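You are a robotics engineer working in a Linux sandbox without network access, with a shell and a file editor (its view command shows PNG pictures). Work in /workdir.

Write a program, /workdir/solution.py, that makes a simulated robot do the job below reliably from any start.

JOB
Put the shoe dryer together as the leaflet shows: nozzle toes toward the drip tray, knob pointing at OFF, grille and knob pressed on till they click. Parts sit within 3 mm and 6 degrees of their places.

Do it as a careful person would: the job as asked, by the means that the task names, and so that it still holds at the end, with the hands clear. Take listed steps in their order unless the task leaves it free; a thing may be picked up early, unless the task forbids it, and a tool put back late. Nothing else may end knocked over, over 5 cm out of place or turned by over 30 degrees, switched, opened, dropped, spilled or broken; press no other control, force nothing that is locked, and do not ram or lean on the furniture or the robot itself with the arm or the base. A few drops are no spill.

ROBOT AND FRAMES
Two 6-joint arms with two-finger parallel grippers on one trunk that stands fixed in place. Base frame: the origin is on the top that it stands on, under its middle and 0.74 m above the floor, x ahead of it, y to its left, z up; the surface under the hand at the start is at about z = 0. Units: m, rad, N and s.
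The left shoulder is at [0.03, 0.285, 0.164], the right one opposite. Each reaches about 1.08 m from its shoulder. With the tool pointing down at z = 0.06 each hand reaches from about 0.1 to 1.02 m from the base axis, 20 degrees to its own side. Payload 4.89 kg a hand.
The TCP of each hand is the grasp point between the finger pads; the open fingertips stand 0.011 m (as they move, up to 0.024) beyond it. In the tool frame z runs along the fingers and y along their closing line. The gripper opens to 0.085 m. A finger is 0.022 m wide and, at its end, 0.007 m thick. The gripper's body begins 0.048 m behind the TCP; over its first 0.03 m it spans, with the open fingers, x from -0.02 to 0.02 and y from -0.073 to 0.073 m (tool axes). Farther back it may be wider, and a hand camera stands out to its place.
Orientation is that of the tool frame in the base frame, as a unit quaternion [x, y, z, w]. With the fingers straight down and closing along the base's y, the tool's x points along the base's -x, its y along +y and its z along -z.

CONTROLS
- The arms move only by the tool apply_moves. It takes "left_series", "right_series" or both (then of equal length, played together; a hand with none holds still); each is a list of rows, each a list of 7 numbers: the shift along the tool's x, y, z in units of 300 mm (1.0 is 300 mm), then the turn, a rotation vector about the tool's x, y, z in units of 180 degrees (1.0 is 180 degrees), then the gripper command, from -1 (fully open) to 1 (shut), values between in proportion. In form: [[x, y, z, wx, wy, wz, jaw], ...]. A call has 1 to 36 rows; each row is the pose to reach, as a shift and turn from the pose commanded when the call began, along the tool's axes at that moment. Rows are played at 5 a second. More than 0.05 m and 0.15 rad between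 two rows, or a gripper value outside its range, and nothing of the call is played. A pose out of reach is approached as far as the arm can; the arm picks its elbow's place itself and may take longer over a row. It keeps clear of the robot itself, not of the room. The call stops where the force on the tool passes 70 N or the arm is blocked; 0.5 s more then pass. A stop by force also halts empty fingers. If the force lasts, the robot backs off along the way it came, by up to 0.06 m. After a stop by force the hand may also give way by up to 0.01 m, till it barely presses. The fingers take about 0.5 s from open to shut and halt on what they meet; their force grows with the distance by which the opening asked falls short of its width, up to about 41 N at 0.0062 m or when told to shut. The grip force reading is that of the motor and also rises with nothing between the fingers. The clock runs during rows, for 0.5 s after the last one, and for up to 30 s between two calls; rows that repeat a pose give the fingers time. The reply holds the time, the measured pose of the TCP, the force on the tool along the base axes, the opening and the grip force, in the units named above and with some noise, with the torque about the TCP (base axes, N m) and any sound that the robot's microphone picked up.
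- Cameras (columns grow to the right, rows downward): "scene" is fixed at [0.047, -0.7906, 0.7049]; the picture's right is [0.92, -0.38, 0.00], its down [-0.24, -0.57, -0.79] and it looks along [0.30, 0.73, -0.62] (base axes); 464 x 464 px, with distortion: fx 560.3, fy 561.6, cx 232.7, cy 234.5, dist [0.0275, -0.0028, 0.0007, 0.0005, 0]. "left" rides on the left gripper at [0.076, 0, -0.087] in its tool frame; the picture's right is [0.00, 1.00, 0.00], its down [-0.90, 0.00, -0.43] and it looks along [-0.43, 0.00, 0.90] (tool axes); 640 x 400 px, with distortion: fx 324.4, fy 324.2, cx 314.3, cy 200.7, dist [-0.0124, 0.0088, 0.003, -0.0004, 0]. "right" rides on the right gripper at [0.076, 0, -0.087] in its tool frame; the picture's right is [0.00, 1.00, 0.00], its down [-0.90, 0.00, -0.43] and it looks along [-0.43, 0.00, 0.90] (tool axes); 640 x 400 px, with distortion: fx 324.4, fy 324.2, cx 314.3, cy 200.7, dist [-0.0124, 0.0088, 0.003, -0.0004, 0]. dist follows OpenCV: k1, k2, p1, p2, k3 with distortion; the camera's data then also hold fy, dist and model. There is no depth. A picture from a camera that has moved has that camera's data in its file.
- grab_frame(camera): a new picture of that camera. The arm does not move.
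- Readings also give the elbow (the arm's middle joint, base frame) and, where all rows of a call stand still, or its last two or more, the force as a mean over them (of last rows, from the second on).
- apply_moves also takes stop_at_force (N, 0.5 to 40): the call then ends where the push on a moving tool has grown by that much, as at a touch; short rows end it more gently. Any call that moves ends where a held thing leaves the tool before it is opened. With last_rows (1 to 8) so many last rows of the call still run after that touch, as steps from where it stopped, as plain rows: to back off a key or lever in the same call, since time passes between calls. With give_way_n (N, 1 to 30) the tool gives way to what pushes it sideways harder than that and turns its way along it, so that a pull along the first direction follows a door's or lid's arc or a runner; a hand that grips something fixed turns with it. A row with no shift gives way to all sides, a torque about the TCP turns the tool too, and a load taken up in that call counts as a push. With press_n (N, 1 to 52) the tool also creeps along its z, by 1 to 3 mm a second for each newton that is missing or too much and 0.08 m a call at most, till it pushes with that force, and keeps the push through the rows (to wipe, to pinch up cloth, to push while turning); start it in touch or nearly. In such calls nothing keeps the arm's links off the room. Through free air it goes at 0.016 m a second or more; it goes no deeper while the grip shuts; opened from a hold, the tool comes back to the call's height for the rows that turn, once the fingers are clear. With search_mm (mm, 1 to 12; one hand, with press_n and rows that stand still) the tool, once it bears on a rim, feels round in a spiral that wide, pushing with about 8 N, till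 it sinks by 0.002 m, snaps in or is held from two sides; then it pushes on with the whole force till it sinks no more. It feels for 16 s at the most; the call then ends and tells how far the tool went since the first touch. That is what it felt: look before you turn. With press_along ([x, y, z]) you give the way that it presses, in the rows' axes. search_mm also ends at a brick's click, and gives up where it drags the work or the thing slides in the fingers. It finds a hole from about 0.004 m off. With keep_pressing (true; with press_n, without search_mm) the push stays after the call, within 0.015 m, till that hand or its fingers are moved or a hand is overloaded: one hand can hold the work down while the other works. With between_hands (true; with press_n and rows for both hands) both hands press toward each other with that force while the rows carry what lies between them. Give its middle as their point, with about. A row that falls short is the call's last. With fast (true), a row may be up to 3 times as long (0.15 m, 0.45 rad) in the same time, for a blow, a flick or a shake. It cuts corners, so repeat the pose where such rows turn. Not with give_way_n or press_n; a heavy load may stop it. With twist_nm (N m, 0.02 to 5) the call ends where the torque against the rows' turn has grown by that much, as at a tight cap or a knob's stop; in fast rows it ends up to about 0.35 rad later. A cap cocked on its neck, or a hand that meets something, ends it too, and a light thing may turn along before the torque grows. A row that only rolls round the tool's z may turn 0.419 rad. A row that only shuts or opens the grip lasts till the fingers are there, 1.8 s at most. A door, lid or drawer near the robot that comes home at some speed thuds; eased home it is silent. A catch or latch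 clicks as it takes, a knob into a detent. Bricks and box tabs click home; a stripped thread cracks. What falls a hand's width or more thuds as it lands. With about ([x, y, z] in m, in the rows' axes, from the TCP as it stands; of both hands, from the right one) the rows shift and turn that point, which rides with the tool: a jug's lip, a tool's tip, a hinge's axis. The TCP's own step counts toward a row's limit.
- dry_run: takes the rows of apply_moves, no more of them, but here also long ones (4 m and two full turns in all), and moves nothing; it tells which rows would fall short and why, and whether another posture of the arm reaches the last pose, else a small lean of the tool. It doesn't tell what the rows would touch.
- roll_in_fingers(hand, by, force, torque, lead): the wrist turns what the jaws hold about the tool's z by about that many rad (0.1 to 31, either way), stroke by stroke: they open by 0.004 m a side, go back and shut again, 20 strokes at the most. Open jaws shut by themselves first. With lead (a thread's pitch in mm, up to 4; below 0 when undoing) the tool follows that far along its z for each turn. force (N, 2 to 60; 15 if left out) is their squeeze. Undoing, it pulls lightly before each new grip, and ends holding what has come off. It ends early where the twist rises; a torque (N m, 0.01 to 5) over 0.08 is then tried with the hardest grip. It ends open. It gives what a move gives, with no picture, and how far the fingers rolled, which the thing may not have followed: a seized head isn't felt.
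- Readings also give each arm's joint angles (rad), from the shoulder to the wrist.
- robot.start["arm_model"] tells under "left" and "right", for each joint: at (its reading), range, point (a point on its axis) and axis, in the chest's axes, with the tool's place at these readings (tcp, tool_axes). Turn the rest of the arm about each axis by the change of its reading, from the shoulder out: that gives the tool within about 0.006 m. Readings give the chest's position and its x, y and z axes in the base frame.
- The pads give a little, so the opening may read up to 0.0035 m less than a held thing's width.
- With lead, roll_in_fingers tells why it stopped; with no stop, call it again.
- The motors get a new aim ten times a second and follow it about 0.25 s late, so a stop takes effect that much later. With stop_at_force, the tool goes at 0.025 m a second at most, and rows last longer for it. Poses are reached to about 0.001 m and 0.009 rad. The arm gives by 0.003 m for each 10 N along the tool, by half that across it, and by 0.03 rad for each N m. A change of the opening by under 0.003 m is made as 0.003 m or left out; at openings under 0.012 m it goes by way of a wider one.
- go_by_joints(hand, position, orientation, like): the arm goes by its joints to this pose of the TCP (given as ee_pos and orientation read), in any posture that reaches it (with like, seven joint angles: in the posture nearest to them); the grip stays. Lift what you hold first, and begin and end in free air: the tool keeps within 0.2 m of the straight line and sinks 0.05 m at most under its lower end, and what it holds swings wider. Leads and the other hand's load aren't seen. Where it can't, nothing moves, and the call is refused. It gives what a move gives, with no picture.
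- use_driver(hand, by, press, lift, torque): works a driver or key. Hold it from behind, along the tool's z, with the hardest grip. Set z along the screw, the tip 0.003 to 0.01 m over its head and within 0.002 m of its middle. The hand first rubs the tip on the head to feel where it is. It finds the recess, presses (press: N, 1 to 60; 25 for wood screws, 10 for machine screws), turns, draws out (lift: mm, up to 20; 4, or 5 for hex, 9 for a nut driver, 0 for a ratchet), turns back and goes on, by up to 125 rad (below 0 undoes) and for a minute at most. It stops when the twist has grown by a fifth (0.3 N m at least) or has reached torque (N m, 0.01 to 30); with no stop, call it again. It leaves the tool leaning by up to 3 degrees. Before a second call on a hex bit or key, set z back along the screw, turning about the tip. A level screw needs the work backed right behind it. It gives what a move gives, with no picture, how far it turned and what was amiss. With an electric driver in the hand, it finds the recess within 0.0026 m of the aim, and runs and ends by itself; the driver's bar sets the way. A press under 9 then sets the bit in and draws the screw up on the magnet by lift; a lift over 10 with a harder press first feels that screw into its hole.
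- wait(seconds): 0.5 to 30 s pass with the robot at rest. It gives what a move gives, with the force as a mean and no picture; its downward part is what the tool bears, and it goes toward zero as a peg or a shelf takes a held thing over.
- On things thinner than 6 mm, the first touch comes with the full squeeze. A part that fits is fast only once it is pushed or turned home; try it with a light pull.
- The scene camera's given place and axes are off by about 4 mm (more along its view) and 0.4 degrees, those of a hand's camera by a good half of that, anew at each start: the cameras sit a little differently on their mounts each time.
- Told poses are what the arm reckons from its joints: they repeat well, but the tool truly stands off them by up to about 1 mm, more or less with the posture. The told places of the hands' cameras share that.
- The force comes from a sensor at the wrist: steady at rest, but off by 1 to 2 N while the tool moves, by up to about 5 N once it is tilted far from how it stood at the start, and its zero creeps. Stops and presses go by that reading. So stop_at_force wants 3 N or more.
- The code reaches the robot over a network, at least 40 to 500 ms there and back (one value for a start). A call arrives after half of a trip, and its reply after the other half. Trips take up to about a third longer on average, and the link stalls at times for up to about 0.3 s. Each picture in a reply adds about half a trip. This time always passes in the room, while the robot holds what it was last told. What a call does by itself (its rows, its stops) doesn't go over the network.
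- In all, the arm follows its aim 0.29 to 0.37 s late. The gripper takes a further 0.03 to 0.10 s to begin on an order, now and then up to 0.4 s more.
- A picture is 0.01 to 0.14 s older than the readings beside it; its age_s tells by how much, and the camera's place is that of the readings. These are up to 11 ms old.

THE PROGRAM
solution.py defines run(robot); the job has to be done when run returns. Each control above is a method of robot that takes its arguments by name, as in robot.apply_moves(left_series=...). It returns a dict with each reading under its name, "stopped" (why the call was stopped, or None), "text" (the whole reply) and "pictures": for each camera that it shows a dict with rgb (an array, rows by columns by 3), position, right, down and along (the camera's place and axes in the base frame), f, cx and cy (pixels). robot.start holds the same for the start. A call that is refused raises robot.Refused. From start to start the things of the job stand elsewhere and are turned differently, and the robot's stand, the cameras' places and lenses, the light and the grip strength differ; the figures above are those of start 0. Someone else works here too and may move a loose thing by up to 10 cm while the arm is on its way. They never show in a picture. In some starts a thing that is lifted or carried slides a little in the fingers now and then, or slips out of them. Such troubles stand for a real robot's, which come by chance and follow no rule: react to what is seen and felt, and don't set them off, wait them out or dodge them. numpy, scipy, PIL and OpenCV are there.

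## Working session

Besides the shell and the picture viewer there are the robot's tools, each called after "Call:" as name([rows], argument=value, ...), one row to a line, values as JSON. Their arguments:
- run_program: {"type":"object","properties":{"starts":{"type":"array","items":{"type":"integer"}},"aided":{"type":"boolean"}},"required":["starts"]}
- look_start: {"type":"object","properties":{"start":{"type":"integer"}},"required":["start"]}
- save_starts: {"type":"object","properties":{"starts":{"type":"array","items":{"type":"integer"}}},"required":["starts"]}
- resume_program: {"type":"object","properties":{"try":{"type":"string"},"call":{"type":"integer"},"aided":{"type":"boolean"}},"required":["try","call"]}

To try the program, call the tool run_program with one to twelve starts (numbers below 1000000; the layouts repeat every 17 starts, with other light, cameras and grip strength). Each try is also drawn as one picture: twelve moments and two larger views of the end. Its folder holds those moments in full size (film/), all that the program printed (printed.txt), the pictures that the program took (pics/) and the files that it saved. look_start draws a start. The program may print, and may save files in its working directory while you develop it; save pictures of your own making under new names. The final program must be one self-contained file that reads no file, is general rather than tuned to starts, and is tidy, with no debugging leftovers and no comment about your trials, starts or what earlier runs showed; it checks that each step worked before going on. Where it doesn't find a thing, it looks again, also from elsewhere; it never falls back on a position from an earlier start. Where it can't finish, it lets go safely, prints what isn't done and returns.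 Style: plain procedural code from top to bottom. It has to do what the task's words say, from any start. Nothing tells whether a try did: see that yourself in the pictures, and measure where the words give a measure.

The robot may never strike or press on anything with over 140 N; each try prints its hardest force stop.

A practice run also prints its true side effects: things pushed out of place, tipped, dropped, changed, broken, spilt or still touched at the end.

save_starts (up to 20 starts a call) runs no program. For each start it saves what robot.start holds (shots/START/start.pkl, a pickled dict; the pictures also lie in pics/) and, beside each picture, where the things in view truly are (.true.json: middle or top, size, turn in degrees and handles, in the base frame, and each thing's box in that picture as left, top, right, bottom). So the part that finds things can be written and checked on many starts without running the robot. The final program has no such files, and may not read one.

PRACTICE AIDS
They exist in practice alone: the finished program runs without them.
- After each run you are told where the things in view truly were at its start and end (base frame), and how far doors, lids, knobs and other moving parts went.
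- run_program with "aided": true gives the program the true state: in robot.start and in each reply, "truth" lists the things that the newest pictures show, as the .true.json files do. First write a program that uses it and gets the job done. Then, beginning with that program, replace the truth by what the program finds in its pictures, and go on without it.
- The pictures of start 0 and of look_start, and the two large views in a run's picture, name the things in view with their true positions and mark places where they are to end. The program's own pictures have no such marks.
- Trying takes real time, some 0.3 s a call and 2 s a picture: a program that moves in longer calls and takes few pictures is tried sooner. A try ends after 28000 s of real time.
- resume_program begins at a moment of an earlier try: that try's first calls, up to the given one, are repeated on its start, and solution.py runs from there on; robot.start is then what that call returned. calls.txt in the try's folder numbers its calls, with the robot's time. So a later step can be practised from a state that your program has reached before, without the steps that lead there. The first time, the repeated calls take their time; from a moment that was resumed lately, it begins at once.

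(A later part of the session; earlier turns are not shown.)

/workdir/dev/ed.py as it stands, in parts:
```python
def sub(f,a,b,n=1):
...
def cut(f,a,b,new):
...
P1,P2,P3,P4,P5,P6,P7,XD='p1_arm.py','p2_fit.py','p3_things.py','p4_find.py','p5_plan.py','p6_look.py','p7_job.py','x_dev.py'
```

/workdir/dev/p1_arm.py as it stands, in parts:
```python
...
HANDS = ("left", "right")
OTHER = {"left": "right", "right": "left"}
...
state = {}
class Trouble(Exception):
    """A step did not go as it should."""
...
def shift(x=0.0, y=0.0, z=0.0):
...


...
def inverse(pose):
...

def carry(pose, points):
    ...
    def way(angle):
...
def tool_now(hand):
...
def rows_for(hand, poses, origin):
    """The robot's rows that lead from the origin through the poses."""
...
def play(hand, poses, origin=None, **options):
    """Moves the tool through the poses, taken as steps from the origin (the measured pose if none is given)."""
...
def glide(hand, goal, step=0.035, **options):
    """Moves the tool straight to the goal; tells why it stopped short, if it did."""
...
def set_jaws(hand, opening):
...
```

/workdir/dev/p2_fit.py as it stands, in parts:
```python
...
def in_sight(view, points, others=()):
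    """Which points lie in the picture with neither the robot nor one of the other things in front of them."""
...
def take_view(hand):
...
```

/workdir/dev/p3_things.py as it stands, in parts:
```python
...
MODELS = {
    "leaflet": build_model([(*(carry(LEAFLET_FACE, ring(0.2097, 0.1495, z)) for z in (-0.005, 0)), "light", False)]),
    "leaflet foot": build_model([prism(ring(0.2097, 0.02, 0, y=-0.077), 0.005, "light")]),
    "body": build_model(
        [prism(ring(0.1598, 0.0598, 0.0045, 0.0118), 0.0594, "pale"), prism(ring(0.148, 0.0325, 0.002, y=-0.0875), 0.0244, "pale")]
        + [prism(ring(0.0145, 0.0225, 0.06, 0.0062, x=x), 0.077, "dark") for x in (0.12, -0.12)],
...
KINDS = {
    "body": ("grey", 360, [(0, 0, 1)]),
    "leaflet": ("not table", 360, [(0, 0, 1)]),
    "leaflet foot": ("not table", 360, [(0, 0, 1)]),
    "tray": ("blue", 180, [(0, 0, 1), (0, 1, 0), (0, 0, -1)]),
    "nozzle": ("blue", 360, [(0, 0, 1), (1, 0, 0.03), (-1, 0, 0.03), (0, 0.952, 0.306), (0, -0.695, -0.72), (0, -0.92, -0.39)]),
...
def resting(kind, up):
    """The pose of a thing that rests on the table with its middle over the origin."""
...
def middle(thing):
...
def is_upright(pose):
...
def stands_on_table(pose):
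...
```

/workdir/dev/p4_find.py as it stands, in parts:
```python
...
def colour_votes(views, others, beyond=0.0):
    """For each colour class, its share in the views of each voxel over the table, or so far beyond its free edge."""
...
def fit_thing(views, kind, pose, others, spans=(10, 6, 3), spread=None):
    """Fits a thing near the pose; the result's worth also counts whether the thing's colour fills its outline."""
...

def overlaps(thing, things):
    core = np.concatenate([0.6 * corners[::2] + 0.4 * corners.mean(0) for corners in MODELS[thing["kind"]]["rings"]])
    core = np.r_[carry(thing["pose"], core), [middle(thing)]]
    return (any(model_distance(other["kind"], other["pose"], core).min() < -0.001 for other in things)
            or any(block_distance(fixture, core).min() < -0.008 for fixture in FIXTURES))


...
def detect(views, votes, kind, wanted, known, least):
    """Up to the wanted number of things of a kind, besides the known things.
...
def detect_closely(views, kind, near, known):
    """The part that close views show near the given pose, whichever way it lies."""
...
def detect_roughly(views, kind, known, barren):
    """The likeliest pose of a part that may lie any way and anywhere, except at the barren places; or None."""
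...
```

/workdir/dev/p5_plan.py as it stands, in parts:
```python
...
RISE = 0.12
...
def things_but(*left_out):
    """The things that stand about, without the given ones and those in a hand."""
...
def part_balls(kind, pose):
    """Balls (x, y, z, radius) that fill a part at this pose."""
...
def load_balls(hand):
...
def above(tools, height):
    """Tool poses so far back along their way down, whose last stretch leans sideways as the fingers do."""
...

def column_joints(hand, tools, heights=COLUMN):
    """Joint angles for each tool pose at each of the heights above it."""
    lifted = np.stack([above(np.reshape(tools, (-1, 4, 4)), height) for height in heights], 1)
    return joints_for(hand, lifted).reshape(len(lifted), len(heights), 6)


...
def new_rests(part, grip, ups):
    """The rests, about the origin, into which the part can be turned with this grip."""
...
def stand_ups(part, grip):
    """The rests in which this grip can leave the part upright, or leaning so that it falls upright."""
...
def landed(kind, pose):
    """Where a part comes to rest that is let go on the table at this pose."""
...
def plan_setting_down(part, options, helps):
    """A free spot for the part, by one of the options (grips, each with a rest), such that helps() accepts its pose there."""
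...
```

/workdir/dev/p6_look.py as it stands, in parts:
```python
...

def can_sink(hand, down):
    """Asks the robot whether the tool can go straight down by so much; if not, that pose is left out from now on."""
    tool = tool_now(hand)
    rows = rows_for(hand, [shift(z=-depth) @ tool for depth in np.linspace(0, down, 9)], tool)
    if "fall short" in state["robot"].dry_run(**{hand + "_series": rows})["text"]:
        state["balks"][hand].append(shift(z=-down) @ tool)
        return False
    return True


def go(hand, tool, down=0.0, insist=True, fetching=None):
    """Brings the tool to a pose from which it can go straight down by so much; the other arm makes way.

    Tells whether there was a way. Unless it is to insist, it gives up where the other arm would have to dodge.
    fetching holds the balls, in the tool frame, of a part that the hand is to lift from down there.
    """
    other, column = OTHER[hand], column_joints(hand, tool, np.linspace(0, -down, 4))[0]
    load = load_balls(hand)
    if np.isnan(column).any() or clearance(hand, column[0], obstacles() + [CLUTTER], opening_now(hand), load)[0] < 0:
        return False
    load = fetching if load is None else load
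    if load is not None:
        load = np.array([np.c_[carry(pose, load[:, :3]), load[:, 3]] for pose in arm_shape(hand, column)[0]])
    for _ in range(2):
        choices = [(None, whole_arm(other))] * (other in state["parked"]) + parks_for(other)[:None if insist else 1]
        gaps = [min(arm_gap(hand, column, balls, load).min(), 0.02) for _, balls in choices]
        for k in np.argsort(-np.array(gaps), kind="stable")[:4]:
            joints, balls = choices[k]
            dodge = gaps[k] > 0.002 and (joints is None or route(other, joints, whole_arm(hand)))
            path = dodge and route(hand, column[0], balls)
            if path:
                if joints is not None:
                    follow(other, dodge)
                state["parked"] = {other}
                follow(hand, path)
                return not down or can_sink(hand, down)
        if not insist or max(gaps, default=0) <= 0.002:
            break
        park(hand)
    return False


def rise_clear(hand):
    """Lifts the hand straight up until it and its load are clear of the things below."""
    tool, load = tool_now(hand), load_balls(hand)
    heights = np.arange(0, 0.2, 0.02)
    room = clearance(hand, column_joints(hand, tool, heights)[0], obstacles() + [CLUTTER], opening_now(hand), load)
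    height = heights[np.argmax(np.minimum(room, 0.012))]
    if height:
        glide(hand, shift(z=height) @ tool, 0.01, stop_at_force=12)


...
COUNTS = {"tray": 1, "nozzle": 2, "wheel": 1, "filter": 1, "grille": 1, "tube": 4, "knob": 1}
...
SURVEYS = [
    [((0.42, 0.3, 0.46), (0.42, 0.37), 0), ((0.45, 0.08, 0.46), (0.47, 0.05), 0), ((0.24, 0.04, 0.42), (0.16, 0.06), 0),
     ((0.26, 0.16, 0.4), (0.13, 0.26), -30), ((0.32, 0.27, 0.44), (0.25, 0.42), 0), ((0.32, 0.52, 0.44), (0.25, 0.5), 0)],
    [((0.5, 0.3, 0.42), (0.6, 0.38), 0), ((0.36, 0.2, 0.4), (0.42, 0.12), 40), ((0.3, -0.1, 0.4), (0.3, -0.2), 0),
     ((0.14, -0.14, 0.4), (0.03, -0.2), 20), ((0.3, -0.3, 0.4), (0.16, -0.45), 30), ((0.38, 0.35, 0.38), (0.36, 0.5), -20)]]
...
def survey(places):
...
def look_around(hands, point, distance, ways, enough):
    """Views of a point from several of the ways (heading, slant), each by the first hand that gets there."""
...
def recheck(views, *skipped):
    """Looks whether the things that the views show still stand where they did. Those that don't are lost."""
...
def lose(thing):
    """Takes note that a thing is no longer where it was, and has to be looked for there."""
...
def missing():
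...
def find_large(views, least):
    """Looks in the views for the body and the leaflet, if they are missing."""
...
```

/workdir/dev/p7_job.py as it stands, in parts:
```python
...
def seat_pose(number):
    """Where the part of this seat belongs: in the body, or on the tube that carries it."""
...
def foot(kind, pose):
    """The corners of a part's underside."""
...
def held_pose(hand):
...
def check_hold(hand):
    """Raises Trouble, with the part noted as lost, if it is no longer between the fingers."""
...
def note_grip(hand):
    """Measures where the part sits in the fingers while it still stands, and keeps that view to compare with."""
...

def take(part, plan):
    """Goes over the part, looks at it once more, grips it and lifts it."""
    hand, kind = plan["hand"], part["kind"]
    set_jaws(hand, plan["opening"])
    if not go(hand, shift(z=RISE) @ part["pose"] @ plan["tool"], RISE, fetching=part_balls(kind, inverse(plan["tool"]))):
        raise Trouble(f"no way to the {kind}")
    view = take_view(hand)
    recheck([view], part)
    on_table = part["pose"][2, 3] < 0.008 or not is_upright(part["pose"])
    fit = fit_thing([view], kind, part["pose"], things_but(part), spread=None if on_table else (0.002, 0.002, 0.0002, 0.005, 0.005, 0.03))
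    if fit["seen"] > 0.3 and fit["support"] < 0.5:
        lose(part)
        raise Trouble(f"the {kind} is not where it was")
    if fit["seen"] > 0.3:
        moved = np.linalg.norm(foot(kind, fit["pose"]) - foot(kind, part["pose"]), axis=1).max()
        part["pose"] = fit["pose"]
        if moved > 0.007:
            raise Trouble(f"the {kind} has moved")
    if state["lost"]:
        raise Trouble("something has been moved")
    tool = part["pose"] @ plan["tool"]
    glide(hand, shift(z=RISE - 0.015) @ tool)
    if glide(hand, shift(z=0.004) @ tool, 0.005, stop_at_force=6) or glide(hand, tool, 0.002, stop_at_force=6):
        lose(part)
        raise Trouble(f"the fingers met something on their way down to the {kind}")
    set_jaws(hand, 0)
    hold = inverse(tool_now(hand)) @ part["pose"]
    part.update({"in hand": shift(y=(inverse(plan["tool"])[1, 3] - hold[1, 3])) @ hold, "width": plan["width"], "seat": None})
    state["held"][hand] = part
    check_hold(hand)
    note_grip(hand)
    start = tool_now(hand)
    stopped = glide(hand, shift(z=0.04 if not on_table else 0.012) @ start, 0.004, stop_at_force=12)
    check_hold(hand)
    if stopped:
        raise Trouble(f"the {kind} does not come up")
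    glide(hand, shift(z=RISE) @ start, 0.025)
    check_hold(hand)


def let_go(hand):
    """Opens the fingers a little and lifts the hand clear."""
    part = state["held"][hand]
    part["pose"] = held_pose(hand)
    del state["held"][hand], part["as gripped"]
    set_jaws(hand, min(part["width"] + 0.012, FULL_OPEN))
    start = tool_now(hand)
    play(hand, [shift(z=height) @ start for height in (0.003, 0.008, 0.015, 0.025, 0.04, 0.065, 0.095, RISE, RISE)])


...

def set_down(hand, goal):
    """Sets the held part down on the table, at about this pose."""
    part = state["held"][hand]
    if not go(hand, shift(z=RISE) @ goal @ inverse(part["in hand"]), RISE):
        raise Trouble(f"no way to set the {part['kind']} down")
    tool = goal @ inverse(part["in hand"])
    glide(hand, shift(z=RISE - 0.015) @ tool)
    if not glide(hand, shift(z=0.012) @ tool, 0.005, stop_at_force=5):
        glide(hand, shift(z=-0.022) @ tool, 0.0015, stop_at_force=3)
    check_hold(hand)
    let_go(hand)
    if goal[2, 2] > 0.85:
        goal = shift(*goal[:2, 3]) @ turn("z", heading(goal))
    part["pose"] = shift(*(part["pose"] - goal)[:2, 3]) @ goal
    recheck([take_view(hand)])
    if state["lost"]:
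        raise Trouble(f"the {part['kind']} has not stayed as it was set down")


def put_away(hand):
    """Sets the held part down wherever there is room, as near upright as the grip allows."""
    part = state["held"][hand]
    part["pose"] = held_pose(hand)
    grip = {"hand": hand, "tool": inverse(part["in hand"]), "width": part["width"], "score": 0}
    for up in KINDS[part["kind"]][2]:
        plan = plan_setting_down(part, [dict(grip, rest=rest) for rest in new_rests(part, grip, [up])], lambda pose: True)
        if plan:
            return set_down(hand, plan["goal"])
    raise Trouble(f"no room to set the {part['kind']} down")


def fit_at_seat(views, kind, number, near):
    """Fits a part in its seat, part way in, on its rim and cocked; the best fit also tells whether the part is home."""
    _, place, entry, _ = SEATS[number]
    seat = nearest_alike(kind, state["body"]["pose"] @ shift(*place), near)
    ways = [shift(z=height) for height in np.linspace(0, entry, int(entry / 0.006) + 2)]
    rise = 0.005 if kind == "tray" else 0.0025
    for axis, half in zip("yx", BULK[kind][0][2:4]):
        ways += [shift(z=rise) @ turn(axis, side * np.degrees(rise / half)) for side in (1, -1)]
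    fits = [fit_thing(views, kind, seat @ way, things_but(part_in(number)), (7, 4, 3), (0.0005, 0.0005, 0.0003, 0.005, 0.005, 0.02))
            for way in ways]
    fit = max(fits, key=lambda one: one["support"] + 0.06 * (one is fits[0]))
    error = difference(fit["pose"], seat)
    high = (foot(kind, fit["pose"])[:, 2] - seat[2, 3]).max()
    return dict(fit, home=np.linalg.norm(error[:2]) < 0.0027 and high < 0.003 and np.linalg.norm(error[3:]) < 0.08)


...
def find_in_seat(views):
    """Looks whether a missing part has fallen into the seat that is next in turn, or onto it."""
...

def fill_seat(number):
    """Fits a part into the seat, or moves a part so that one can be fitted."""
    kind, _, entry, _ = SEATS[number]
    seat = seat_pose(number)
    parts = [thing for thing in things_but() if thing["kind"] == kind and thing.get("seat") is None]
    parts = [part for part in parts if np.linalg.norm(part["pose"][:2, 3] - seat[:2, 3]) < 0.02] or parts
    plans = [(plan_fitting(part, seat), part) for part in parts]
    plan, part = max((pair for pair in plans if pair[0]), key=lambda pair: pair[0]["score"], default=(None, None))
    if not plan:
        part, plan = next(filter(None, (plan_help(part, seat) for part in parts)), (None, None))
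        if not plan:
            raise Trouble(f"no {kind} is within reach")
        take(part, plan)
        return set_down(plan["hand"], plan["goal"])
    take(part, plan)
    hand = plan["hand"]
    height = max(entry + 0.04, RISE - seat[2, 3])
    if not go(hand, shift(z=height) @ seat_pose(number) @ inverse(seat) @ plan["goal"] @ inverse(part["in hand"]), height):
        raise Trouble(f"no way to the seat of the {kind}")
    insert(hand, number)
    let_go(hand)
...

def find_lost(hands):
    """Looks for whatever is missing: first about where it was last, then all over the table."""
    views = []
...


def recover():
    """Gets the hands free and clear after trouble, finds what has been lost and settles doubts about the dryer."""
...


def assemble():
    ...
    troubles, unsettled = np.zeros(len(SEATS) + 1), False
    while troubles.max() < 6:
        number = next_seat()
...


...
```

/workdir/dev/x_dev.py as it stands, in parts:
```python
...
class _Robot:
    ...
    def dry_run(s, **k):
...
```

```bash
cd /workdir; cat dev/t_dplan.py dev/dlib.py dev/x_dev.py dev/x_drop.py dev/ed.py dev/lg.sh
```

```text
exec(open('/workdir/dev/t_tumble.py').read().split("if __name__")[0])
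def chain(p,seat,most=5):
    out=[]
    for it in range(most):
        if plan_fitting(p,seat): return out+['FIT']
        h=plan_help(p,seat)
        if not h: return out+['STUCK']
        q,pl=h; T=q['pose']@pl['tool']
        out.append(f"[{'' if q is p else q['kind']+' '}{pl['hand'][0]} w{pl['width']*1000:.0f} o{pl['opening']*1000:.0f} t{pl['tilt']} side{np.degrees(np.arcsin(T[2,1])):.0f} ->{np.degrees(np.arccos(np.clip(pl['goal'][2,2],-1,1))):.0f}]"); q['pose']=landed(q['kind'],pl['goal'])
    return out+['LOOP']
if __name__=='__main__':
  for i in [int(a) for a in sys.argv[2:]] or range(int(sys.argv[1]),len(D),2):
    d=D[i]; k=d['kind']; rview(d['far'][0]); t0=time.time()
    state['unknown']=[]; pose=G[i]; c=shift(*MODELS[k]['middle'])
    if k=='filter' and pose[2,2]<0: pose=pose@c@turn('y',180)@inverse(c)
    if abs(pose[2,2])>(.96 if k=='knob' else .998): pose=levelled(k,pose)
    p={'kind':k,'pose':pose}; state['things'].append(p)
    n=[j for j,s in enumerate(SEATS) if s[0]==k][0]
    print(i,k,d['truth']['tilt'],' '.join(chain(p,seat_pose(n))),f'{time.time()-t0:.0f}s',flush=True)
exec(open('/workdir/dev/vlib.py').read())
import os
def drops(prefix=('020',)):
    """all drop records with their view records"""
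    f='/workdir/dev/drops_'+'_'.join(prefix)+'.pkl'
    if os.path.exists(f): return pickle.load(open(f,'rb'))
    out=[]
    for p in prefix:
        for d in sorted(glob.glob(f'/workdir/runs/{p}_start*/drops.pkl'),key=lambda s:int(s.split('start')[1].split('/')[0])):
            run=d.split('/')[-2]; R=recs(run)
            for x in pickle.load(open(d,'rb')):
                out.append(dict(x,run=run,far=[R[k] for k in x['far']],near=[R[k] for k in x['near']]))
    pickle.dump(out,open(f,'wb')); return out
def crop(v,c,size=150,half=.065):
    p,d=project(v,np.array([c])); r=half*v['f']/d[0]; k=size/(2*r)
    M=np.array([[k,0,size/2-k*p[0,0]],[0,k,size/2-k*p[0,1]]])
    return cv2.warpAffine((255*(v['rgb'][...,::-1]/255.)**.7).astype('u1'),M,(size,size),flags=cv2.INTER_CUBIC),M
def gts(prefix=('020',)):
    g={}
    for k in (0,1): g.update(pickle.load(open(f'/workdir/dev/gt_{"_".join(prefix)}_{k}.pkl','rb')))
    return g
def over(v,kind,pose,others=(),size=200,half=.075):
    im,M=crop(v,carry(pose,MODELS[kind]['middle']),size,half); f=edge_profiles(v,MODELS[kind],pose,others,3)
    if f:
        good=((np.abs(f['offsets'])<1.3)&(f['merit']>.25)).any(1)
        for p,g in zip(f['pixels']@M[:,:2].T+M[:,2],good): cv2.circle(im,tuple(map(int,np.round(p*16))),14,(0,255,0) if g else (0,0,255),-1,cv2.LINE_AA,4)
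    return im


# ================================================================ dev wrapper
import pickle, time, traceback, sys, copy, builtins
_LOG = open("log.txt", "w")
_REC = []
_KIND = {'dryer body': 'body', 'fan wheel': 'wheel', 'charcoal filter': 'filter', 'drip tray': 'tray', 'air tube': 'tube',
         'shoe nozzle': 'nozzle', 'fan grille': 'grille', 'timer knob': 'knob', 'dryer leaflet': 'leaflet'}
_N = [0]
def _log(*a):
    _LOG.write(f"[{_N[0]:3d} {state['reading'].get('time_s', 0):6.1f}] " + " ".join(map(str, a)) + "\n"); _LOG.flush()
def print(*a):
    _log("PRINT", *a); builtins.print(f"[{state['reading'].get('time_s', 0):.0f}]", *a)
def _p(P):
    return f"{np.round(P[:3, 3] * 1000, 1).tolist()} yaw {heading(P):.1f} tilt {np.degrees(np.arccos(np.clip(abs(P[2, 2]), 0, 1))):.1f}"
def _d(A, B):
    d = difference(A, B); return f"{np.round(d[:3] * 1000, 2).tolist()} {np.round(np.degrees(d[3:]), 2).tolist()}"
class _Robot:
    def __init__(s, r): s.r = r; s.start = r.start; s.Refused = r.Refused
    def apply_moves(s, **k):
        _N[0] += 1
        h = 'left' if 'left_series' in k else 'right'
        try: o = s.r.apply_moves(**k)
        except Exception as e: _log('   REFUSED', e, k); raise
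        who = [f.name for f in traceback.extract_stack()[-7:-1] if f.name not in ('play', 'w', 'run', '<module>', 'assemble')]
        state['reading'] = o
        _log('    ', h[0], '/'.join(who[-3:]), len(k[h + '_series']), {a: b for a, b in k.items() if 'series' not in a and a != 'press_along'} or '',
             np.round(np.array(o[h + '_ee_pos']) * 1000, 1).tolist(), 'F', o.get(h + '_mean force', o[h + '_ft_force']), 'T', o[h + '_ft_torque'], 'w', o[h + '_grip_width'],
             ('STOP ' + o['stopped'][:90]) if o['stopped'] else '', ('HEARD ' + str(o['heard'])) if o.get('heard') else '')
        if 'search_mm' in k: _log('      ', o['text'][:600].replace('\n', ' '))
        return o
    def grab_frame(s, camera):
        _N[0] += 1
        o = s.r.grab_frame(camera=camera)
        who = [f.name for f in traceback.extract_stack()[-7:-1] if f.name not in ('take_view', 'w', 'run', '<module>', 'assemble')]
        c = dict(o['pictures'][camera]); rgb = c.pop('rgb')
        c.update(png=cv2.imencode('.png', np.asarray(rgb)[..., ::-1])[1].tobytes(), hand=camera, tag='/'.join(who[-3:]), call=_N[0], truth=o.get('truth'),
                 reading={k: v for k, v in state['reading'].items() if k not in ('pictures', 'truth', 'arm_model')},
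                 state=copy.deepcopy({k: v for k, v in state.items() if k not in ('robot', 'reading')},
                                     {id(t['as gripped'][1]): None for t in state['things'] + list(state['held'].values()) if 'as gripped' in t}))
        _REC.append(c); _log('     view', len(_REC) - 1, camera, c['tag'], 'age', c.get('age_s'))
        _TRUTH[:] = o.get('truth') or []
        return o
    def dry_run(s, **k):
        _N[0] += 1
        o = s.r.dry_run(**k)
        if 'short' in o['text']: _log('     DRY', o['text'][:300])
        return o
    def __getattr__(s, n): return getattr(s.r, n)
_TRUTH = []
def _truth(kind, P):
    c = carry(P, MODELS[kind]['middle'])
    ts = [t for t in _TRUTH if _KIND.get(t['name']) == kind]
    if not ts: return ''
    t = min(ts, key=lambda t: np.linalg.norm(t['centre'] - c))
    Q = shift(*t['centre'][:2], t['foot_top_z'][0]) @ turn('z', t['yaw']) @ shift(y={'body': .03, 'nozzle': .014}.get(kind, 0))
    return f"TRUE {np.round(Q[:3, 3] * 1000, 0).tolist()} yaw {t['yaw']} tilt {t['tilt']}"
def _wrap(name, before=None, after=None):
    f = globals()[name]
    def w(*a, **k):
        t0 = time.process_time(); b = before(*a, **k) if before else None
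        try: o = f(*a, **k)
        except Trouble as e:
            _log(' !', name, e); raise
        if after: after(o, b, time.process_time() - t0, *a, **k)
        return o
    globals()[name] = w
def _things(*a, **k):
    for t in state['things']: _log('   thing', t['kind'], _p(t['pose']), 'worth %.2f' % t['worth'], 'seat', t.get('seat'))
    _log('   walls', state['far wall'], state['left wall'], state['right edge'])
_LASTFIT = [None]
_wrap('fit_model', after=lambda o, *a, **k: _LASTFIT.__setitem__(0, o))
_wrap('explore', after=_things); _wrap('find_lost', after=_things)
_wrap('calibrate', after=lambda o, b, t, h, *a: _log('  calibrate', h, _d(state['mount'][h], state['told mount'][h]), 'body', _p(o[0]), 'agree %.2f' % o[1], 'cpu %.1f' % t))
_wrap('fill_seat', before=lambda n: _log('SEAT', n, SEATS[n][0]))
_wrap('take', before=lambda p, pl: _log(' take', p['kind'], _p(p['pose']), pl['hand'], 'tilt', pl['tilt'], 'width', pl['width'], 'open %.3f' % pl['opening'], 'score %.4f' % pl['score'], 'goal', _p(pl['goal'])))
_wrap('note_grip', before=lambda h: state['held'][h]['in hand'], after=lambda o, b, t, h: _log('  grip', _d(state['held'][h]['in hand'], b), 'sup %.2f seen %.2f' % (_LASTFIT[0]['support'], _LASTFIT[0]['seen']), _p(held_pose(h)), _truth(state['held'][h]['kind'], held_pose(h))))
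_wrap('measure_held', before=lambda h, v: state['held'][h]['in hand'], after=lambda o, b, t, h, v: _log('  held', _d(state['held'][h]['in hand'], b) if (state['held'][h]['in hand'] != b).any() else 'same', _p(held_pose(h)), _truth(state['held'][h]['kind'], held_pose(h))))
_wrap('measure_body', before=lambda v: state['body']['pose'], after=lambda o, b, t, v: _log('  body', _d(state['body']['pose'], b), 'sup %.2f seen %.2f' % (_LASTFIT[0]['support'], _LASTFIT[0]['seen']), _p(state['body']['pose']), _truth('body', state['body']['pose'])))
_wrap('fit_seated', after=lambda o, b, t, v, p: _log('  seated', p['kind'], _p(inverse(state['body']['pose']) @ o['pose']), 'sup %.2f seen %.2f' % (o['support'], o['seen']), _p(o['pose']), _truth(p['kind'], p['pose'])))
_wrap('fit_at_seat', after=lambda o, b, t, v, k, n, p: _log('  at seat', k, n, o['home'], 'sup %.2f seen %.2f worth %.2f' % (o['support'], o['seen'], o['worth']), _p(inverse(state['body']['pose']) @ o['pose']), _truth(k, o['pose'])))
_wrap('lose', before=lambda t: _log('  LOSE', t['kind'], _p(t['pose']), 'sup %.2f seen %.2f' % (_LASTFIT[0]['support'], _LASTFIT[0]['seen']), _LASTFIT[0].get('worth')))
_wrap('go', after=lambda o, b, t, h, T, *a, **k: None if o and t < 3 else _log('  go', h, o, _p(T), 'cpu %.1f' % t))
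_wrap('plan_help', after=lambda o, b, t, *a: _log('  plan_help', bool(o), 'cpu %.1f' % t))
_wrap('recover', before=lambda: _log('RECOVER')); _wrap('inspect', before=lambda: _log('INSPECT')); _wrap('leave', before=lambda: _log('LEAVE'))
_PECKS = {}
_wrap('press', before=lambda h, f, r, *a, **k: _PECKS.__setitem__(state['held'][h]['kind'], _PECKS.get(state['held'][h]['kind'], 0) + (f == 6) + 10 * (f == 12) + 100 * (f == 10)))
_run = run
def run(robot):
    t0 = time.time()
    try: _run(_Robot(robot))
    except BaseException:
        print(traceback.format_exc()[-1500:])
    finally:
        pickle.dump(_REC, open('rec.pkl', 'wb'))
        if 'body' in state: _things()
        builtins.print('pecks', _PECKS, 'views', len(_REC), 'calls', _N[0], 'real %.0f cpu %.0f' % (time.time() - t0, time.process_time()))


# ================================================================ drop data collection (dev only)
_rng = np.random.default_rng()
def _drop(part, number):
    kind, _, entry, _ = SEATS[number]
    seat = seat_pose(number)
    plan = plan_fitting(part, seat)
    if not plan:
        h = plan_help(part, seat)
        if not h or h[0] is not part: return None
        plan = h[1]
    take(part, plan); hand = plan['hand']
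    height = max(entry + 0.04, RISE - seat[2, 3])
    goal = shift(z=height) @ seat @ inverse(part['in hand'])
    now = tool_now(hand)
    gap = goal[:3, 3] - now[:3, 3]; L = np.linalg.norm(gap[:2])
    back = min(L * .9, _rng.choice([0.0, 0.04, 0.08, 0.12, 0.16, 0.22]) + _rng.uniform(0, .04))
    mid = now.copy(); mid[:3, 3] += gap * (1 - back / max(L, 1e-3)); mid[2, 3] = max(mid[2, 3], now[2, 3] + max(0, gap[2]) * min(1, 1.3 - back / max(L, 1e-3))) + .01
    way = np.r_[unit(gap[:2]), 0]
    pre = shift(*(-0.06 * way)) @ mid
    if not any(go(hand, shift(z=z) @ pre) for z in (0, .04, .09)): print('no way'); return put_away(hand)
    t = tool_now(hand); v = _rng.choice([0.0, 0.012, 0.03])
    poses = [shift(*(way * min(0.06, .03 * k) + way * v * max(0, k - 2))) @ t for k in range(1, 6)]
    rows = rows_for(hand, poses, t)
    for r in rows[2:]: r[6] = float(max(-1, 1 - 2 * (part['width'] + .008) / FULL_OPEN))
    state['jaw'][hand] = rows[-1][6]
    state['reading'] = state['robot'].apply_moves(**{hand + '_series': rows})
    part['pose'] = tool_now(hand) @ part['in hand']; del state['held'][hand], part['as gripped']
    lose(part); state['doubt'] = False
    spot = np.r_[state['lost'][-1][:2], .03]
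    set_jaws(hand, FULL_OPEN)
    hands = [hand, OTHER[hand]]
    n0 = len(_REC)
    views = look_around(hands, spot, 0.38, ((0, 0), (90, 20), (-90, 20), (180, 20), (0, 25)), 3)
    known = [middle(t) for t in state['things']] + _DROPPED
    ts = [t for r in _REC[n0:] for t in r['truth'] if _KIND.get(t['name']) == kind and min(np.linalg.norm(t['centre'] - k) for k in known) > .02]
    state['lost'] = []
    if not ts: print('DROP', kind, 'unseen'); return None
    t = min(ts, key=lambda t: np.linalg.norm(t['centre'] - spot)); c = np.array(t['centre']); n1 = len(_REC)
    a = _rng.choice([0, 0, 45, -45])
    views += look_around(hands, c, 0.25, ((a, 0), (a + 90, 30), (a - 90, 30), (180, 30), (a, 30), (45, 30), (-45, 30)), 3)
    b = carry(inverse(state['body']['pose']), c)
    _DATA.append(dict(kind=kind, far=list(range(n0, n1)), near=list(range(n1, len(_REC))), truth=t, spot=spot))
    _log('DROP', kind, t, 'in body', b.round(3))
    n = len(state['things']); find_parts(views, .65); new = [x for x in state['things'][n:] if x['kind'] == kind and np.linalg.norm(middle(x) - c) < .02]
    state['things'] = state['things'][:n] + new[:1]
    if new: return new[0]
    _DROPPED.append(c); r = max(t['size']) / 2
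    state['unknown'].append(block(shift(*c[:2]) @ turn('z', t['yaw']), r, r if kind != 'tray' else .03, 0, min(t['foot_top_z'][1], c[2] + r), .01))
    COUNTS[kind] -= 1
_DATA, _DROPPED = [], []
def run(robot):
    robot = _Robot(robot)
    state.update({"robot": robot, "reading": robot.start, "jaw": {hand: -1.0 for hand in HANDS}, "mount": {}, "told mount": {},
                  "calibrated": set(), "table tint": {}, "things": [], "held": {}, "lost": [], "doubt": False, "parked": set(),
                  "balks": {hand: [] for hand in HANDS}, "unknown": [block(shift(0.7, 0.02), 0.27, 0.36, 0, 0.275)]})
    t0 = time.time()
    try:
        explore()
        k = _rng.choice([0, 0, 0, 1, 2, 5, 5])
        for number in range(len(SEATS)):
            kind = SEATS[number][0]
            for rep in range(3 if number < 5 else 2 if number in (5, 9, 10) else 1):
                if time.time() - t0 > 2400: return
                try:
                    if number < k:
                        if not part_in(number): fill_seat(number)
                        continue
                    parts = [t for t in things_but() if t['kind'] == kind and t.get('seat') is None and (t.get('n') == number if rep else 'n' not in t)]
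                    if not parts: break
                    parts[0]['n'] = number
                    new = _drop(parts[0], number)
                    if new: new['n'] = number
                except (Trouble, robot.Refused) as e:
                    print(e)
                    try: recover()
                    except (Trouble, robot.Refused) as e: print(e)
    except BaseException:
        print(traceback.format_exc()[-1500:])
    finally:
        pickle.dump(_REC, open('rec.pkl', 'wb')); pickle.dump(_DATA, open('drops.pkl', 'wb'))
        builtins.print(len(_DATA), 'drops')
def sub(f,a,b,n=1):
    f='/workdir/dev/'+f; s=open(f).read(); assert s.count(a)>=1,(f,a); open(f,'w').write(s.replace(a,b) if n==0 else s.replace(a,b,n))
def cut(f,a,b,new):
    f='/workdir/dev/'+f; s=open(f).read(); i=s.index(a); j=s.index(b,i) if b else len(s); open(f,'w').write(s[:i]+new+s[j:])
P1,P2,P3,P4,P5,P6,P7,XD='p1_arm.py','p2_fit.py','p3_things.py','p4_find.py','p5_plan.py','p6_look.py','p7_job.py','x_dev.py'
#!/bin/bash
# lg.sh RUN FROM TO [exclude-regex]
awk -v a=$2 -v b=$3 '{n=substr($0,2,4); gsub(/[^0-9 ]/,"",n); split(n,p," "); if (p[1]+0>=a && p[1]+0<=b) print}' /workdir/runs/$1/log.txt | grep -v "${4:-hold_at\|view }" | sed 's/fill_seat\///; s/stopped in row//; s/the force on the tool changed by as.*//; s/(\(left\|right\) hand)://; s/stop_at_force/saf/; s/  */ /g; s/, /,/g' | cut -c1-${W:-170}
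```

```bash
cd /workdir/dev; cat > e.py <<'EOF'
exec(open('/workdir/dev/ed.py').read())
cut(P6,'def can_sink(','    load = load_balls(hand)\n    if np.isnan','''def can_sink(hand, tool, rise):
    """Asks the robot whether it can come down to the tool pose; if not, that pose is left out from now on."""
    rows = rows_for(hand, way_down(tool, rise, 0, 0.015), tool_now(hand))
    if "fall short" in state["robot"].dry_run(**{hand + "_series": rows})["text"]:
        state["balks"][hand].append(tool)
        return False
    return True


def go(hand, tool, rise=0.0, insist=True, fetching=None):
    """Brings the tool so far above a pose, with the way down to it free; the other arm makes way.

    Tells whether there was a way. Unless it is to insist, it gives up where the other arm would have to dodge.
    fetching holds the balls, in the tool frame, of a part that the hand is to lift from down there.
    """
    other, column = OTHER[hand], column_joints(hand, tool, np.linspace(rise, 0, 4))[0]
''')
sub(P6,'return not down or can_sink(hand, down)','return not rise or can_sink(hand, tool, rise)')
sub(P6,'''    """Lifts the hand straight up until it and its load are clear of the things below."""''','''    """Lifts the hand until it and its load are clear of the things below."""''')
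sub(P6,'''        glide(hand, shift(z=height) @ tool, 0.01, stop_at_force=12)''','''        play(hand, way_down(tool, 0, height, 0.01), stop_at_force=12)''')
sub(P5,'''def column_joints(''','''def way_down(tool, first, last, step):
    """The poses over a tool pose from one height, which is left out, to another."""
    return [above(tool, height) for height in np.linspace(first, last, int(abs(last - first) / step + 0.99) + 1)[1:]]


def column_joints(''')

cut(P7,'def take(part, plan):','def let_go(hand):','''def take(part, plan):
    """Goes over the part, looks at it once more, grips it and lifts it."""
    hand, kind = plan["hand"], part["kind"]
    set_jaws(hand, plan["opening"])
    if not go(hand, part["pose"] @ plan["tool"], RISE, fetching=part_balls(kind, inverse(plan["tool"]))):
        raise Trouble(f"no way to the {kind}")
    view = take_view(hand)
    recheck([view], part)
    raised = is_upright(part["pose"]) and part["pose"][2, 3] > 0.008
    fit = fit_thing([view], kind, part["pose"], things_but(part), spread=(0.002, 0.002, 0.0002, 0.005, 0.005, 0.03) if raised else None)
    if fit["seen"] > 0.3 and fit["support"] < 0.5:
        lose(part)
        raise Trouble(f"the {kind} is not where it was")
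    if fit["seen"] > 0.3:
        moved = np.linalg.norm(foot(kind, fit["pose"]) - foot(kind, part["pose"]), axis=1).max()
        part["pose"] = fit["pose"]
        if moved > 0.007:
            raise Trouble(f"the {kind} has moved")
    if state["lost"]:
        raise Trouble("something has been moved")
    tool = part["pose"] @ plan["tool"]
    glide(hand, above(tool, RISE - 0.015))
    if play(hand, way_down(tool, RISE - 0.015, 0.004, 0.005), stop_at_force=6) or glide(hand, tool, 0.002, stop_at_force=6):
        if not stands_on_table(part["pose"]):
            state["balks"][hand].append(tool)
        lose(part)
        raise Trouble(f"the fingers met something on their way down to the {kind}")
    set_jaws(hand, 0)
    hold = inverse(tool_now(hand)) @ part["pose"]
    part.update({"in hand": shift(y=(inverse(plan["tool"])[1, 3] - hold[1, 3])) @ hold, "width": plan["width"], "seat": None})
    state["held"][hand] = part
    check_hold(hand)
    note_grip(hand)
    start = tool_now(hand)
    stopped = play(hand, way_down(start, 0, 0.012 if stands_on_table(part["pose"]) else 0.04, 0.004), stop_at_force=12)
    check_hold(hand)
    if stopped:
        raise Trouble(f"the {kind} does not come up")
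    glide(hand, above(start, RISE), 0.025)
    check_hold(hand)


''')
cut(P7,'def set_down(hand, goal):','def fit_at_seat(','''def set_down(hand, goal):
    """Sets the held part down on the table, at about this pose."""
    part = state["held"][hand]
    tool = goal @ inverse(part["in hand"])
    if not go(hand, tool, RISE):
        raise Trouble(f"no way to set the {part['kind']} down")
    glide(hand, above(tool, RISE - 0.015))
    if not glide(hand, above(tool, 0.012), 0.005, stop_at_force=5):
        glide(hand, shift(z=-0.022) @ tool, 0.0015, stop_at_force=3)
    check_hold(hand)
    let_go(hand)
    part["pose"] = shift(*(part["pose"] - goal)[:2, 3]) @ landed(part["kind"], goal)
    recheck([take_view(hand)])
    if state["lost"]:
        raise Trouble(f"the {part['kind']} has not stayed as it was set down")


def put_away(hand):
    """Sets the held part down wherever there is room, upright if the grip allows."""
    part = state["held"][hand]
    part["pose"] = held_pose(hand)
    grip = {"hand": hand, "tool": inverse(part["in hand"]), "width": part["width"], "score": 0}
    for rest in stand_ups(part, grip) + new_rests(part, grip, KINDS[part["kind"]][2][1:]) + [resting(part["kind"], part["pose"][2, :3])]:
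        plan = plan_setting_down(part, [dict(grip, rest=rest)], lambda pose: True)
        if plan:
            return set_down(hand, plan["goal"])
    raise Trouble(f"no room to set the {part['kind']} down")


''')
sub(P7,'''    parts = [part for part in parts if np.linalg.norm(part["pose"][:2, 3] - seat[:2, 3]) < 0.02] or parts
''','''    parts = [part for part in parts if lies_on_dryer(part)] or parts
''')
sub(P7,'''        if not plan:
            raise Trouble(f"no {kind} is within reach")''','''        if not plan:
            state["balks"] = {hand: [] for hand in HANDS}
            for part in parts:
                lose(part)
            raise Trouble(f"no {kind} is within reach")''')
sub(P7,'''    if not go(hand, shift(z=height) @ seat_pose(number) @ inverse(seat) @ plan["goal"] @ inverse(part["in hand"]), height):''',
'''    if not go(hand, seat_pose(number) @ inverse(seat) @ plan["goal"] @ inverse(part["in hand"]), height):''')
sub(P7,'''def fill_seat(number):''','''def lies_on_dryer(part):
    x, y, z = carry(inverse(state["body"]["pose"]), middle(part))
    return abs(x) < 0.165 and -0.125 < y < 0.065 and z > 0.012


def fill_seat(number):''')
cut(P7,'def find_lost(hands):','def recover():','''def examine(hands, kind, pose, views):
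    """Looks closely at the place where the views suggest a part; tells whether there is one, and takes note of it."""
    place = carry(pose, MODELS[kind]["middle"])
    close = look_around(hands, place, 0.25, ((0, 0), (90, 30), (-90, 30), (180, 30), (0, 30), (45, 30), (-45, 30), (135, 30), (-135, 30)), 3)
    far = [view for view in views[::-1] if in_sight(view, place[None], things_but()).any()]
    part = detect_closely((close + far)[:3], kind, pose, things_but())
    views += close
    if part["worth"] > 0.72 and not overlaps(part, things_but(), 0.004):
        state["things"].append(part)
        return True
    return False


def find_tumbled(hands, views, least, barren):
    """Looks in the views for signs of the missing parts, however they lie, and examines these."""
    for kind in [kind for kind in missing() if kind in COUNTS]:
        likely = detect(views, colour_votes(views, things_but()), kind, 1, things_but(), 0.45)
        for part in likely:
            if all(np.linalg.norm(middle(part) - place) > 0.03 for place in barren) and not examine(hands, kind, part["pose"], views):
                barren.append(middle(part))
                if fit_thing(views, kind, part["pose"], things_but())["worth"] > least + 0.15:
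                    state["things"].append(part)
        for _ in range(2):
            pose = detect_roughly(views, kind, things_but(), barren) if kind in missing() else None
            if pose is None or examine(hands, kind, pose, views):
                break
            barren.append(carry(pose, MODELS[kind]["middle"]))


def find_lost(hands):
    """Looks for whatever is missing: first about where it was last, then all over the table."""
    views, barren = [], []
    spots = [np.r_[spot[:2], 0.03] for spot in state["lost"][-2:]]
    rounds = [lambda spot=spot: look_around(hands, spot, 0.38, ((0, 0), (90, 20), (-90, 20), (180, 20), (0, 25)), 3) for spot in spots]
    for more, least in [(more, 0.65) for more in rounds] + [(lambda: survey(SURVEYS[0]), 0.6), (lambda: survey(SURVEYS[1]), 0.52)]:
        if missing():
            views += more()
            recheck(views)
            find_large(views, least)
            find_in_seat(views)
            find_tumbled(hands, views, least, barren)


''')
sub(P4,'def overlaps(thing, things):','def overlaps(thing, things, depth=0.001):')
sub(P4,'core).min() < -0.001 for other','core).min() < -depth for other')
sub(P7,'while troubles.max() < 6:','while troubles.max() < 10:')
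EOF
python3 e.py; cat t_tumble.py; cat vlib.py
```

```text
exec(open('/workdir/dev/dlib.py').read())
from scipy.ndimage import gaussian_filter
D=drops(); G=gts()
def err(kind,pose,t):
    return np.linalg.norm(carry(pose,MODELS[kind]['middle'])-t['centre'])*1000, np.degrees(np.arccos(np.clip(pose[2,2],-1,1)))
def known_for(i):
    known=things_but(); d=D[i]
    for j in range(i):
        if D[j]['run']==d['run']:
            t={'kind':D[j]['kind'],'pose':G[j]}
            there=any(KIND.get(x['name'])==t['kind'] and np.linalg.norm(middle(t)-x['centre'])<.01 for r in d['far']+d['near'] for x in r['truth'])
            if there and np.linalg.norm(middle(t)-d['truth']['centre'])>.01 and not any(np.linalg.norm(middle(t)-middle(x))<.012 for x in known): known.append(t)
    return known
def isok(k,pose,t):
    e=err(k,pose,t); return e[0]<4 and (abs(e[1]-t['tilt'])<7 or k=='filter' and abs(180-e[1]-t['tilt'])<7)
if __name__=='__main__':
  sel=[int(a) for a in sys.argv[2:]] or range(int(sys.argv[1]),len(D),2)
  for i in sel:
    d=D[i]; k=d['kind']; N=[rview(r) for r in d['near']]; V=[rview(r) for r in d['far']]; t=d['truth']; known=known_for(i); t0=time.time()
    V=[discounted(v,k,known) for v in V]; N=[discounted(v,k,known) for v in N]
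    votes=colour_votes(V,known)[KINDS[k][0]]
    b=gaussian_filter(votes,(0.6,1.6,1.6))-0.7*gaussian_filter(votes,(0,6,6))
    b=b*(np.linalg.norm(VOXELS[...,:2]-d['spot'][:2],axis=-1)<.35)
    idx=np.argsort(-b.ravel())[:1500]; spots=VOXELS.reshape(-1,3)[idx]
    H=tumbled_hints(V,k,spots,known)
    if not len(H): print(i,k,'BAD none'); continue
    f=fit_tumbled(V,k,H,known,150); e=err(k,f['pose'],t); s=f"far e{e[0]:.0f} w{f['worth']:.2f}"; t1=time.time()
    c=carry(f['pose'],MODELS[k]['middle']) if e[0]<40 else np.array(t['centre'])+[.01,.01,.01]
    W=N+V[:3-len(N)]
    H=tumbled_hints(W,k,c+np.random.default_rng(0).normal(size=(200,3))*.008,known)
    f=fit_tumbled(W,k,[f['pose'],*H],known,500); e2=err(k,f['pose'],t)
    print(i,k,t['tilt'],'OK' if isok(k,f['pose'],t) and e[0]<40 else 'BAD',s,f"near e{e2[0]:.1f} t{e2[1]:.0f} w{f['worth']:.2f} {t1-t0:.0f}+{time.time()-t1:.0f}s",flush=True)
import pickle,glob,time,sys
for f in [f[:-3].split('/')[-1] for f in sorted(glob.glob('/workdir/dev/p[0-9]_*.py'))]: exec(open(f'/workdir/dev/{f}.py').read())
def reset(): state.update({'mount':{},'told mount':{},'calibrated':set(),'held':{},'balks':{'left':[],'right':[]},'table tint':{},'views':[],'right edge':.66,'far wall':.69,'left wall':.54})
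def load(path):
    d=pickle.load(open(path,'rb')); reset(); V=[]
    for c in d['pics']:
        state['reading']=c['reading']; v=make_view(c['hand'],c); v.update(tag=c['tag'],rgb=c['rgb'],truth=c['truth'],reading=c['reading']); V.append(v)
    return V,d['truth']
def loadpk(path):
    c=pickle.load(open(path,'rb')); h=c['hand']; r=dict(pickle.load(open('/workdir/shots/0/start.pkl','rb')))
    for k in('ee_pos','orientation','grip_width','joint angles'): r[h+'_'+k]=c[k]
    r[OTHER[h]+'_joint angles']=[-2.5,-.5,0,1,1,1.5,0]
    state['reading']=r; v=make_view(h,c); v['rgb']=c['rgb']; v['tag']=path.split('/')[-1]; return v
KIND={'dryer body':'body','fan wheel':'wheel','charcoal filter':'filter','drip tray':'tray','air tube':'tube','shoe nozzle':'nozzle','fan grille':'grille','timer knob':'knob','dryer leaflet':'leaflet'}
def true_pose(t):
    k=KIND[t['name']]; P=shift(*t['centre'][:2])@turn('z',t['yaw'])
    if k=='body': P=P@shift(y=.03)
    if k=='nozzle': P=P@shift(y=.014)
    if k=='filter' and t['tilt']: P=P@shift(z=.007)@turn('y',90)@shift(z=-.027)
    return P
def draw(view,found,scale=3,size=None,gam=.7):
    px=found['pixels']; lo=np.maximum(px.min(0)-12,0).astype(int); hi=np.minimum(px.max(0)+12,[639,399]).astype(int)
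    if size: scale=size/max(hi-lo)
    im=(255*(view['rgb'][lo[1]:hi[1],lo[0]:hi[0],::-1]/255.)**gam).astype('u1'); im=cv2.resize(im,None,fx=scale,fy=scale,interpolation=cv2.INTER_CUBIC)
    for p,g in zip(px,found['good']):
        cv2.circle(im,tuple(map(int,np.round(((p-lo+.5)*scale-.5)*16))),14,(0,255,0) if g else (0,0,255),-1,cv2.LINE_AA,4)
    if size: o=np.zeros((size,size,3),'u1'); o[:im.shape[0],:im.shape[1]]=im[:size,:size]; im=o
    return im
def sheet(ims,cols,name='a'):
    H=max(i.shape[0] for i in ims);W=max(i.shape[1] for i in ims)
    o=np.zeros((H*((len(ims)+cols-1)//cols),W*cols,3),np.uint8)
    for k,i in enumerate(ims): o[k//cols*H:k//cols*H+i.shape[0],k%cols*W:k%cols*W+i.shape[1]]=i
    cv2.imwrite('/workdir/pics/'+name+'.png',o)
def measure(make,par,obs,spread,sig=None,rounds=3,spans=(7,4,3),fixed=()):
    """obs: list of [views,pose]; fits dims in par (dict, mm)"""
    keys=[k for k in par if k not in fixed]; p0=dict(par); anchors=[o[1] for o in obs]
    for it in range(rounds):
        m=make({k:v/1000 for k,v in par.items()}); dm=[make({j:(v+(.05 if j==k else 0))/1000 for j,v in par.items()}) for k in keys]
        A=np.diag([1/(sig or 3)**2]*len(keys)); b=A@np.array([p0[k]-par[k] for k in keys]); res=[]
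        for o,an in zip(obs,anchors):
            r=fit_model(o[0],m,o[1],spread,spans=spans,anchor=an); r=fit_model(o[0],m,r['pose'],spread,spans=(3,),anchor=an); o[1]=r['pose']; res.append(r)
            Js,Jp,w,y=[],[],[],[]
            for f in r['each']:
                if not f: continue
                e=f['edge']; t=(np.linalg.norm(f['local']-m['from'][e],axis=1)/np.linalg.norm(m['to'][e]-m['from'][e],axis=1))[:,None]
                Js.append(np.stack([(((d['from'][e]*(1-t)+d['to'][e]*t-f['local'])@o[1][:3,:3].T)*f['slope'][:,:3]).sum(1)/.05 for d in dm],1)); Jp.append(f['slope']); w.append(f['weight']); y.append(f['place'])
            if not Js: continue
            Js,Jp,w,y=map(np.concatenate,(Js,Jp,w,y)); Pr=np.diag(1/np.square(spread)); Hp=np.linalg.inv(Jp.T@(Jp*w[:,None])+Pr); C=Js.T@(Jp*w[:,None])
            A+=Js.T@(Js*w[:,None])-C@Hp@C.T; b+=Js.T@(w*y)-C@Hp@(Jp.T@(w*y)-Pr@difference(o[1],an))
        d=np.linalg.solve(A,b)
        for k,x in zip(keys,d): par[k]+=x
    sd=np.sqrt(np.diag(np.linalg.inv(A)))
    print(' '.join(f'{k}={par[k]:.2f}({s:.2f})' for k,s in zip(keys,sd)),'support',np.mean([r['support'] for r in res]).round(2))
    return res
_cp=camera_pose
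def camera_pose(view): return view['camera'] if 'camera' in view else _cp(view)
RUNS=['007_start0','007_start9','007_start13']+[f'008_start{k}' for k in(1,2,3,4,5,6,7,8,10,11,12,16)]
def cached():
    C=pickle.load(open('/workdir/dev/cache.pkl','rb'))
    for V,T in C.values():
        for v in V: v['image']=cv2.GaussianBlur(np.asarray(v['rgb'],np.float32),(0,0),.6); v['load']=[]
    return C
import copy
def recs(run): return pickle.load(open(f'/workdir/runs/{run}/rec.pkl','rb'))
def rview(c):
    """restores state and gives the view of a record"""
    state.clear(); state.update(copy.deepcopy(c['state'])); state['reading']=c['reading']
    rgb=cv2.imdecode(np.frombuffer(c['png'],'u1'),1)[...,::-1]; v=make_view(c['hand'],dict(c,rgb=rgb)); v.update(rgb=rgb,tag=c['tag'],truth=c['truth'])
    held=state['held'].get(c['hand'])
    if held: v['load']=[{'kind':held['kind'],'pose':v['tool']@held['in hand']}]
    return v
def overlay(view,kind,pose,size=400,others=()):
    f=edge_profiles(view,MODELS[kind],pose,others,3)
    if f is None: return np.zeros((size,size,3),'u1')
    f['good']=((np.abs(f['offsets'])<1.3)&(f['merit']>.25)).any(1); return draw(view,f,size=size)
def full(v,items,k=1.3):
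    """items: (kind,pose,others)"""
    im=(255*(v['rgb'][...,::-1]/255.)**.75).astype('u1').copy(); im=cv2.resize(im,None,fx=k,fy=k,interpolation=cv2.INTER_CUBIC)
    for kind,pose,others in items:
        f=edge_profiles(v,MODELS[kind],pose,others,3)
        if f:
            good=((np.abs(f['offsets'])<1.3)&(f['merit']>.25)).any(1)
            for p,g in zip(f['pixels'],good): cv2.circle(im,tuple(map(int,np.round(((p+.5)*k-.5)*16))),14,(0,255,0) if g else (0,0,255),-1,cv2.LINE_AA,4)
    return im
```

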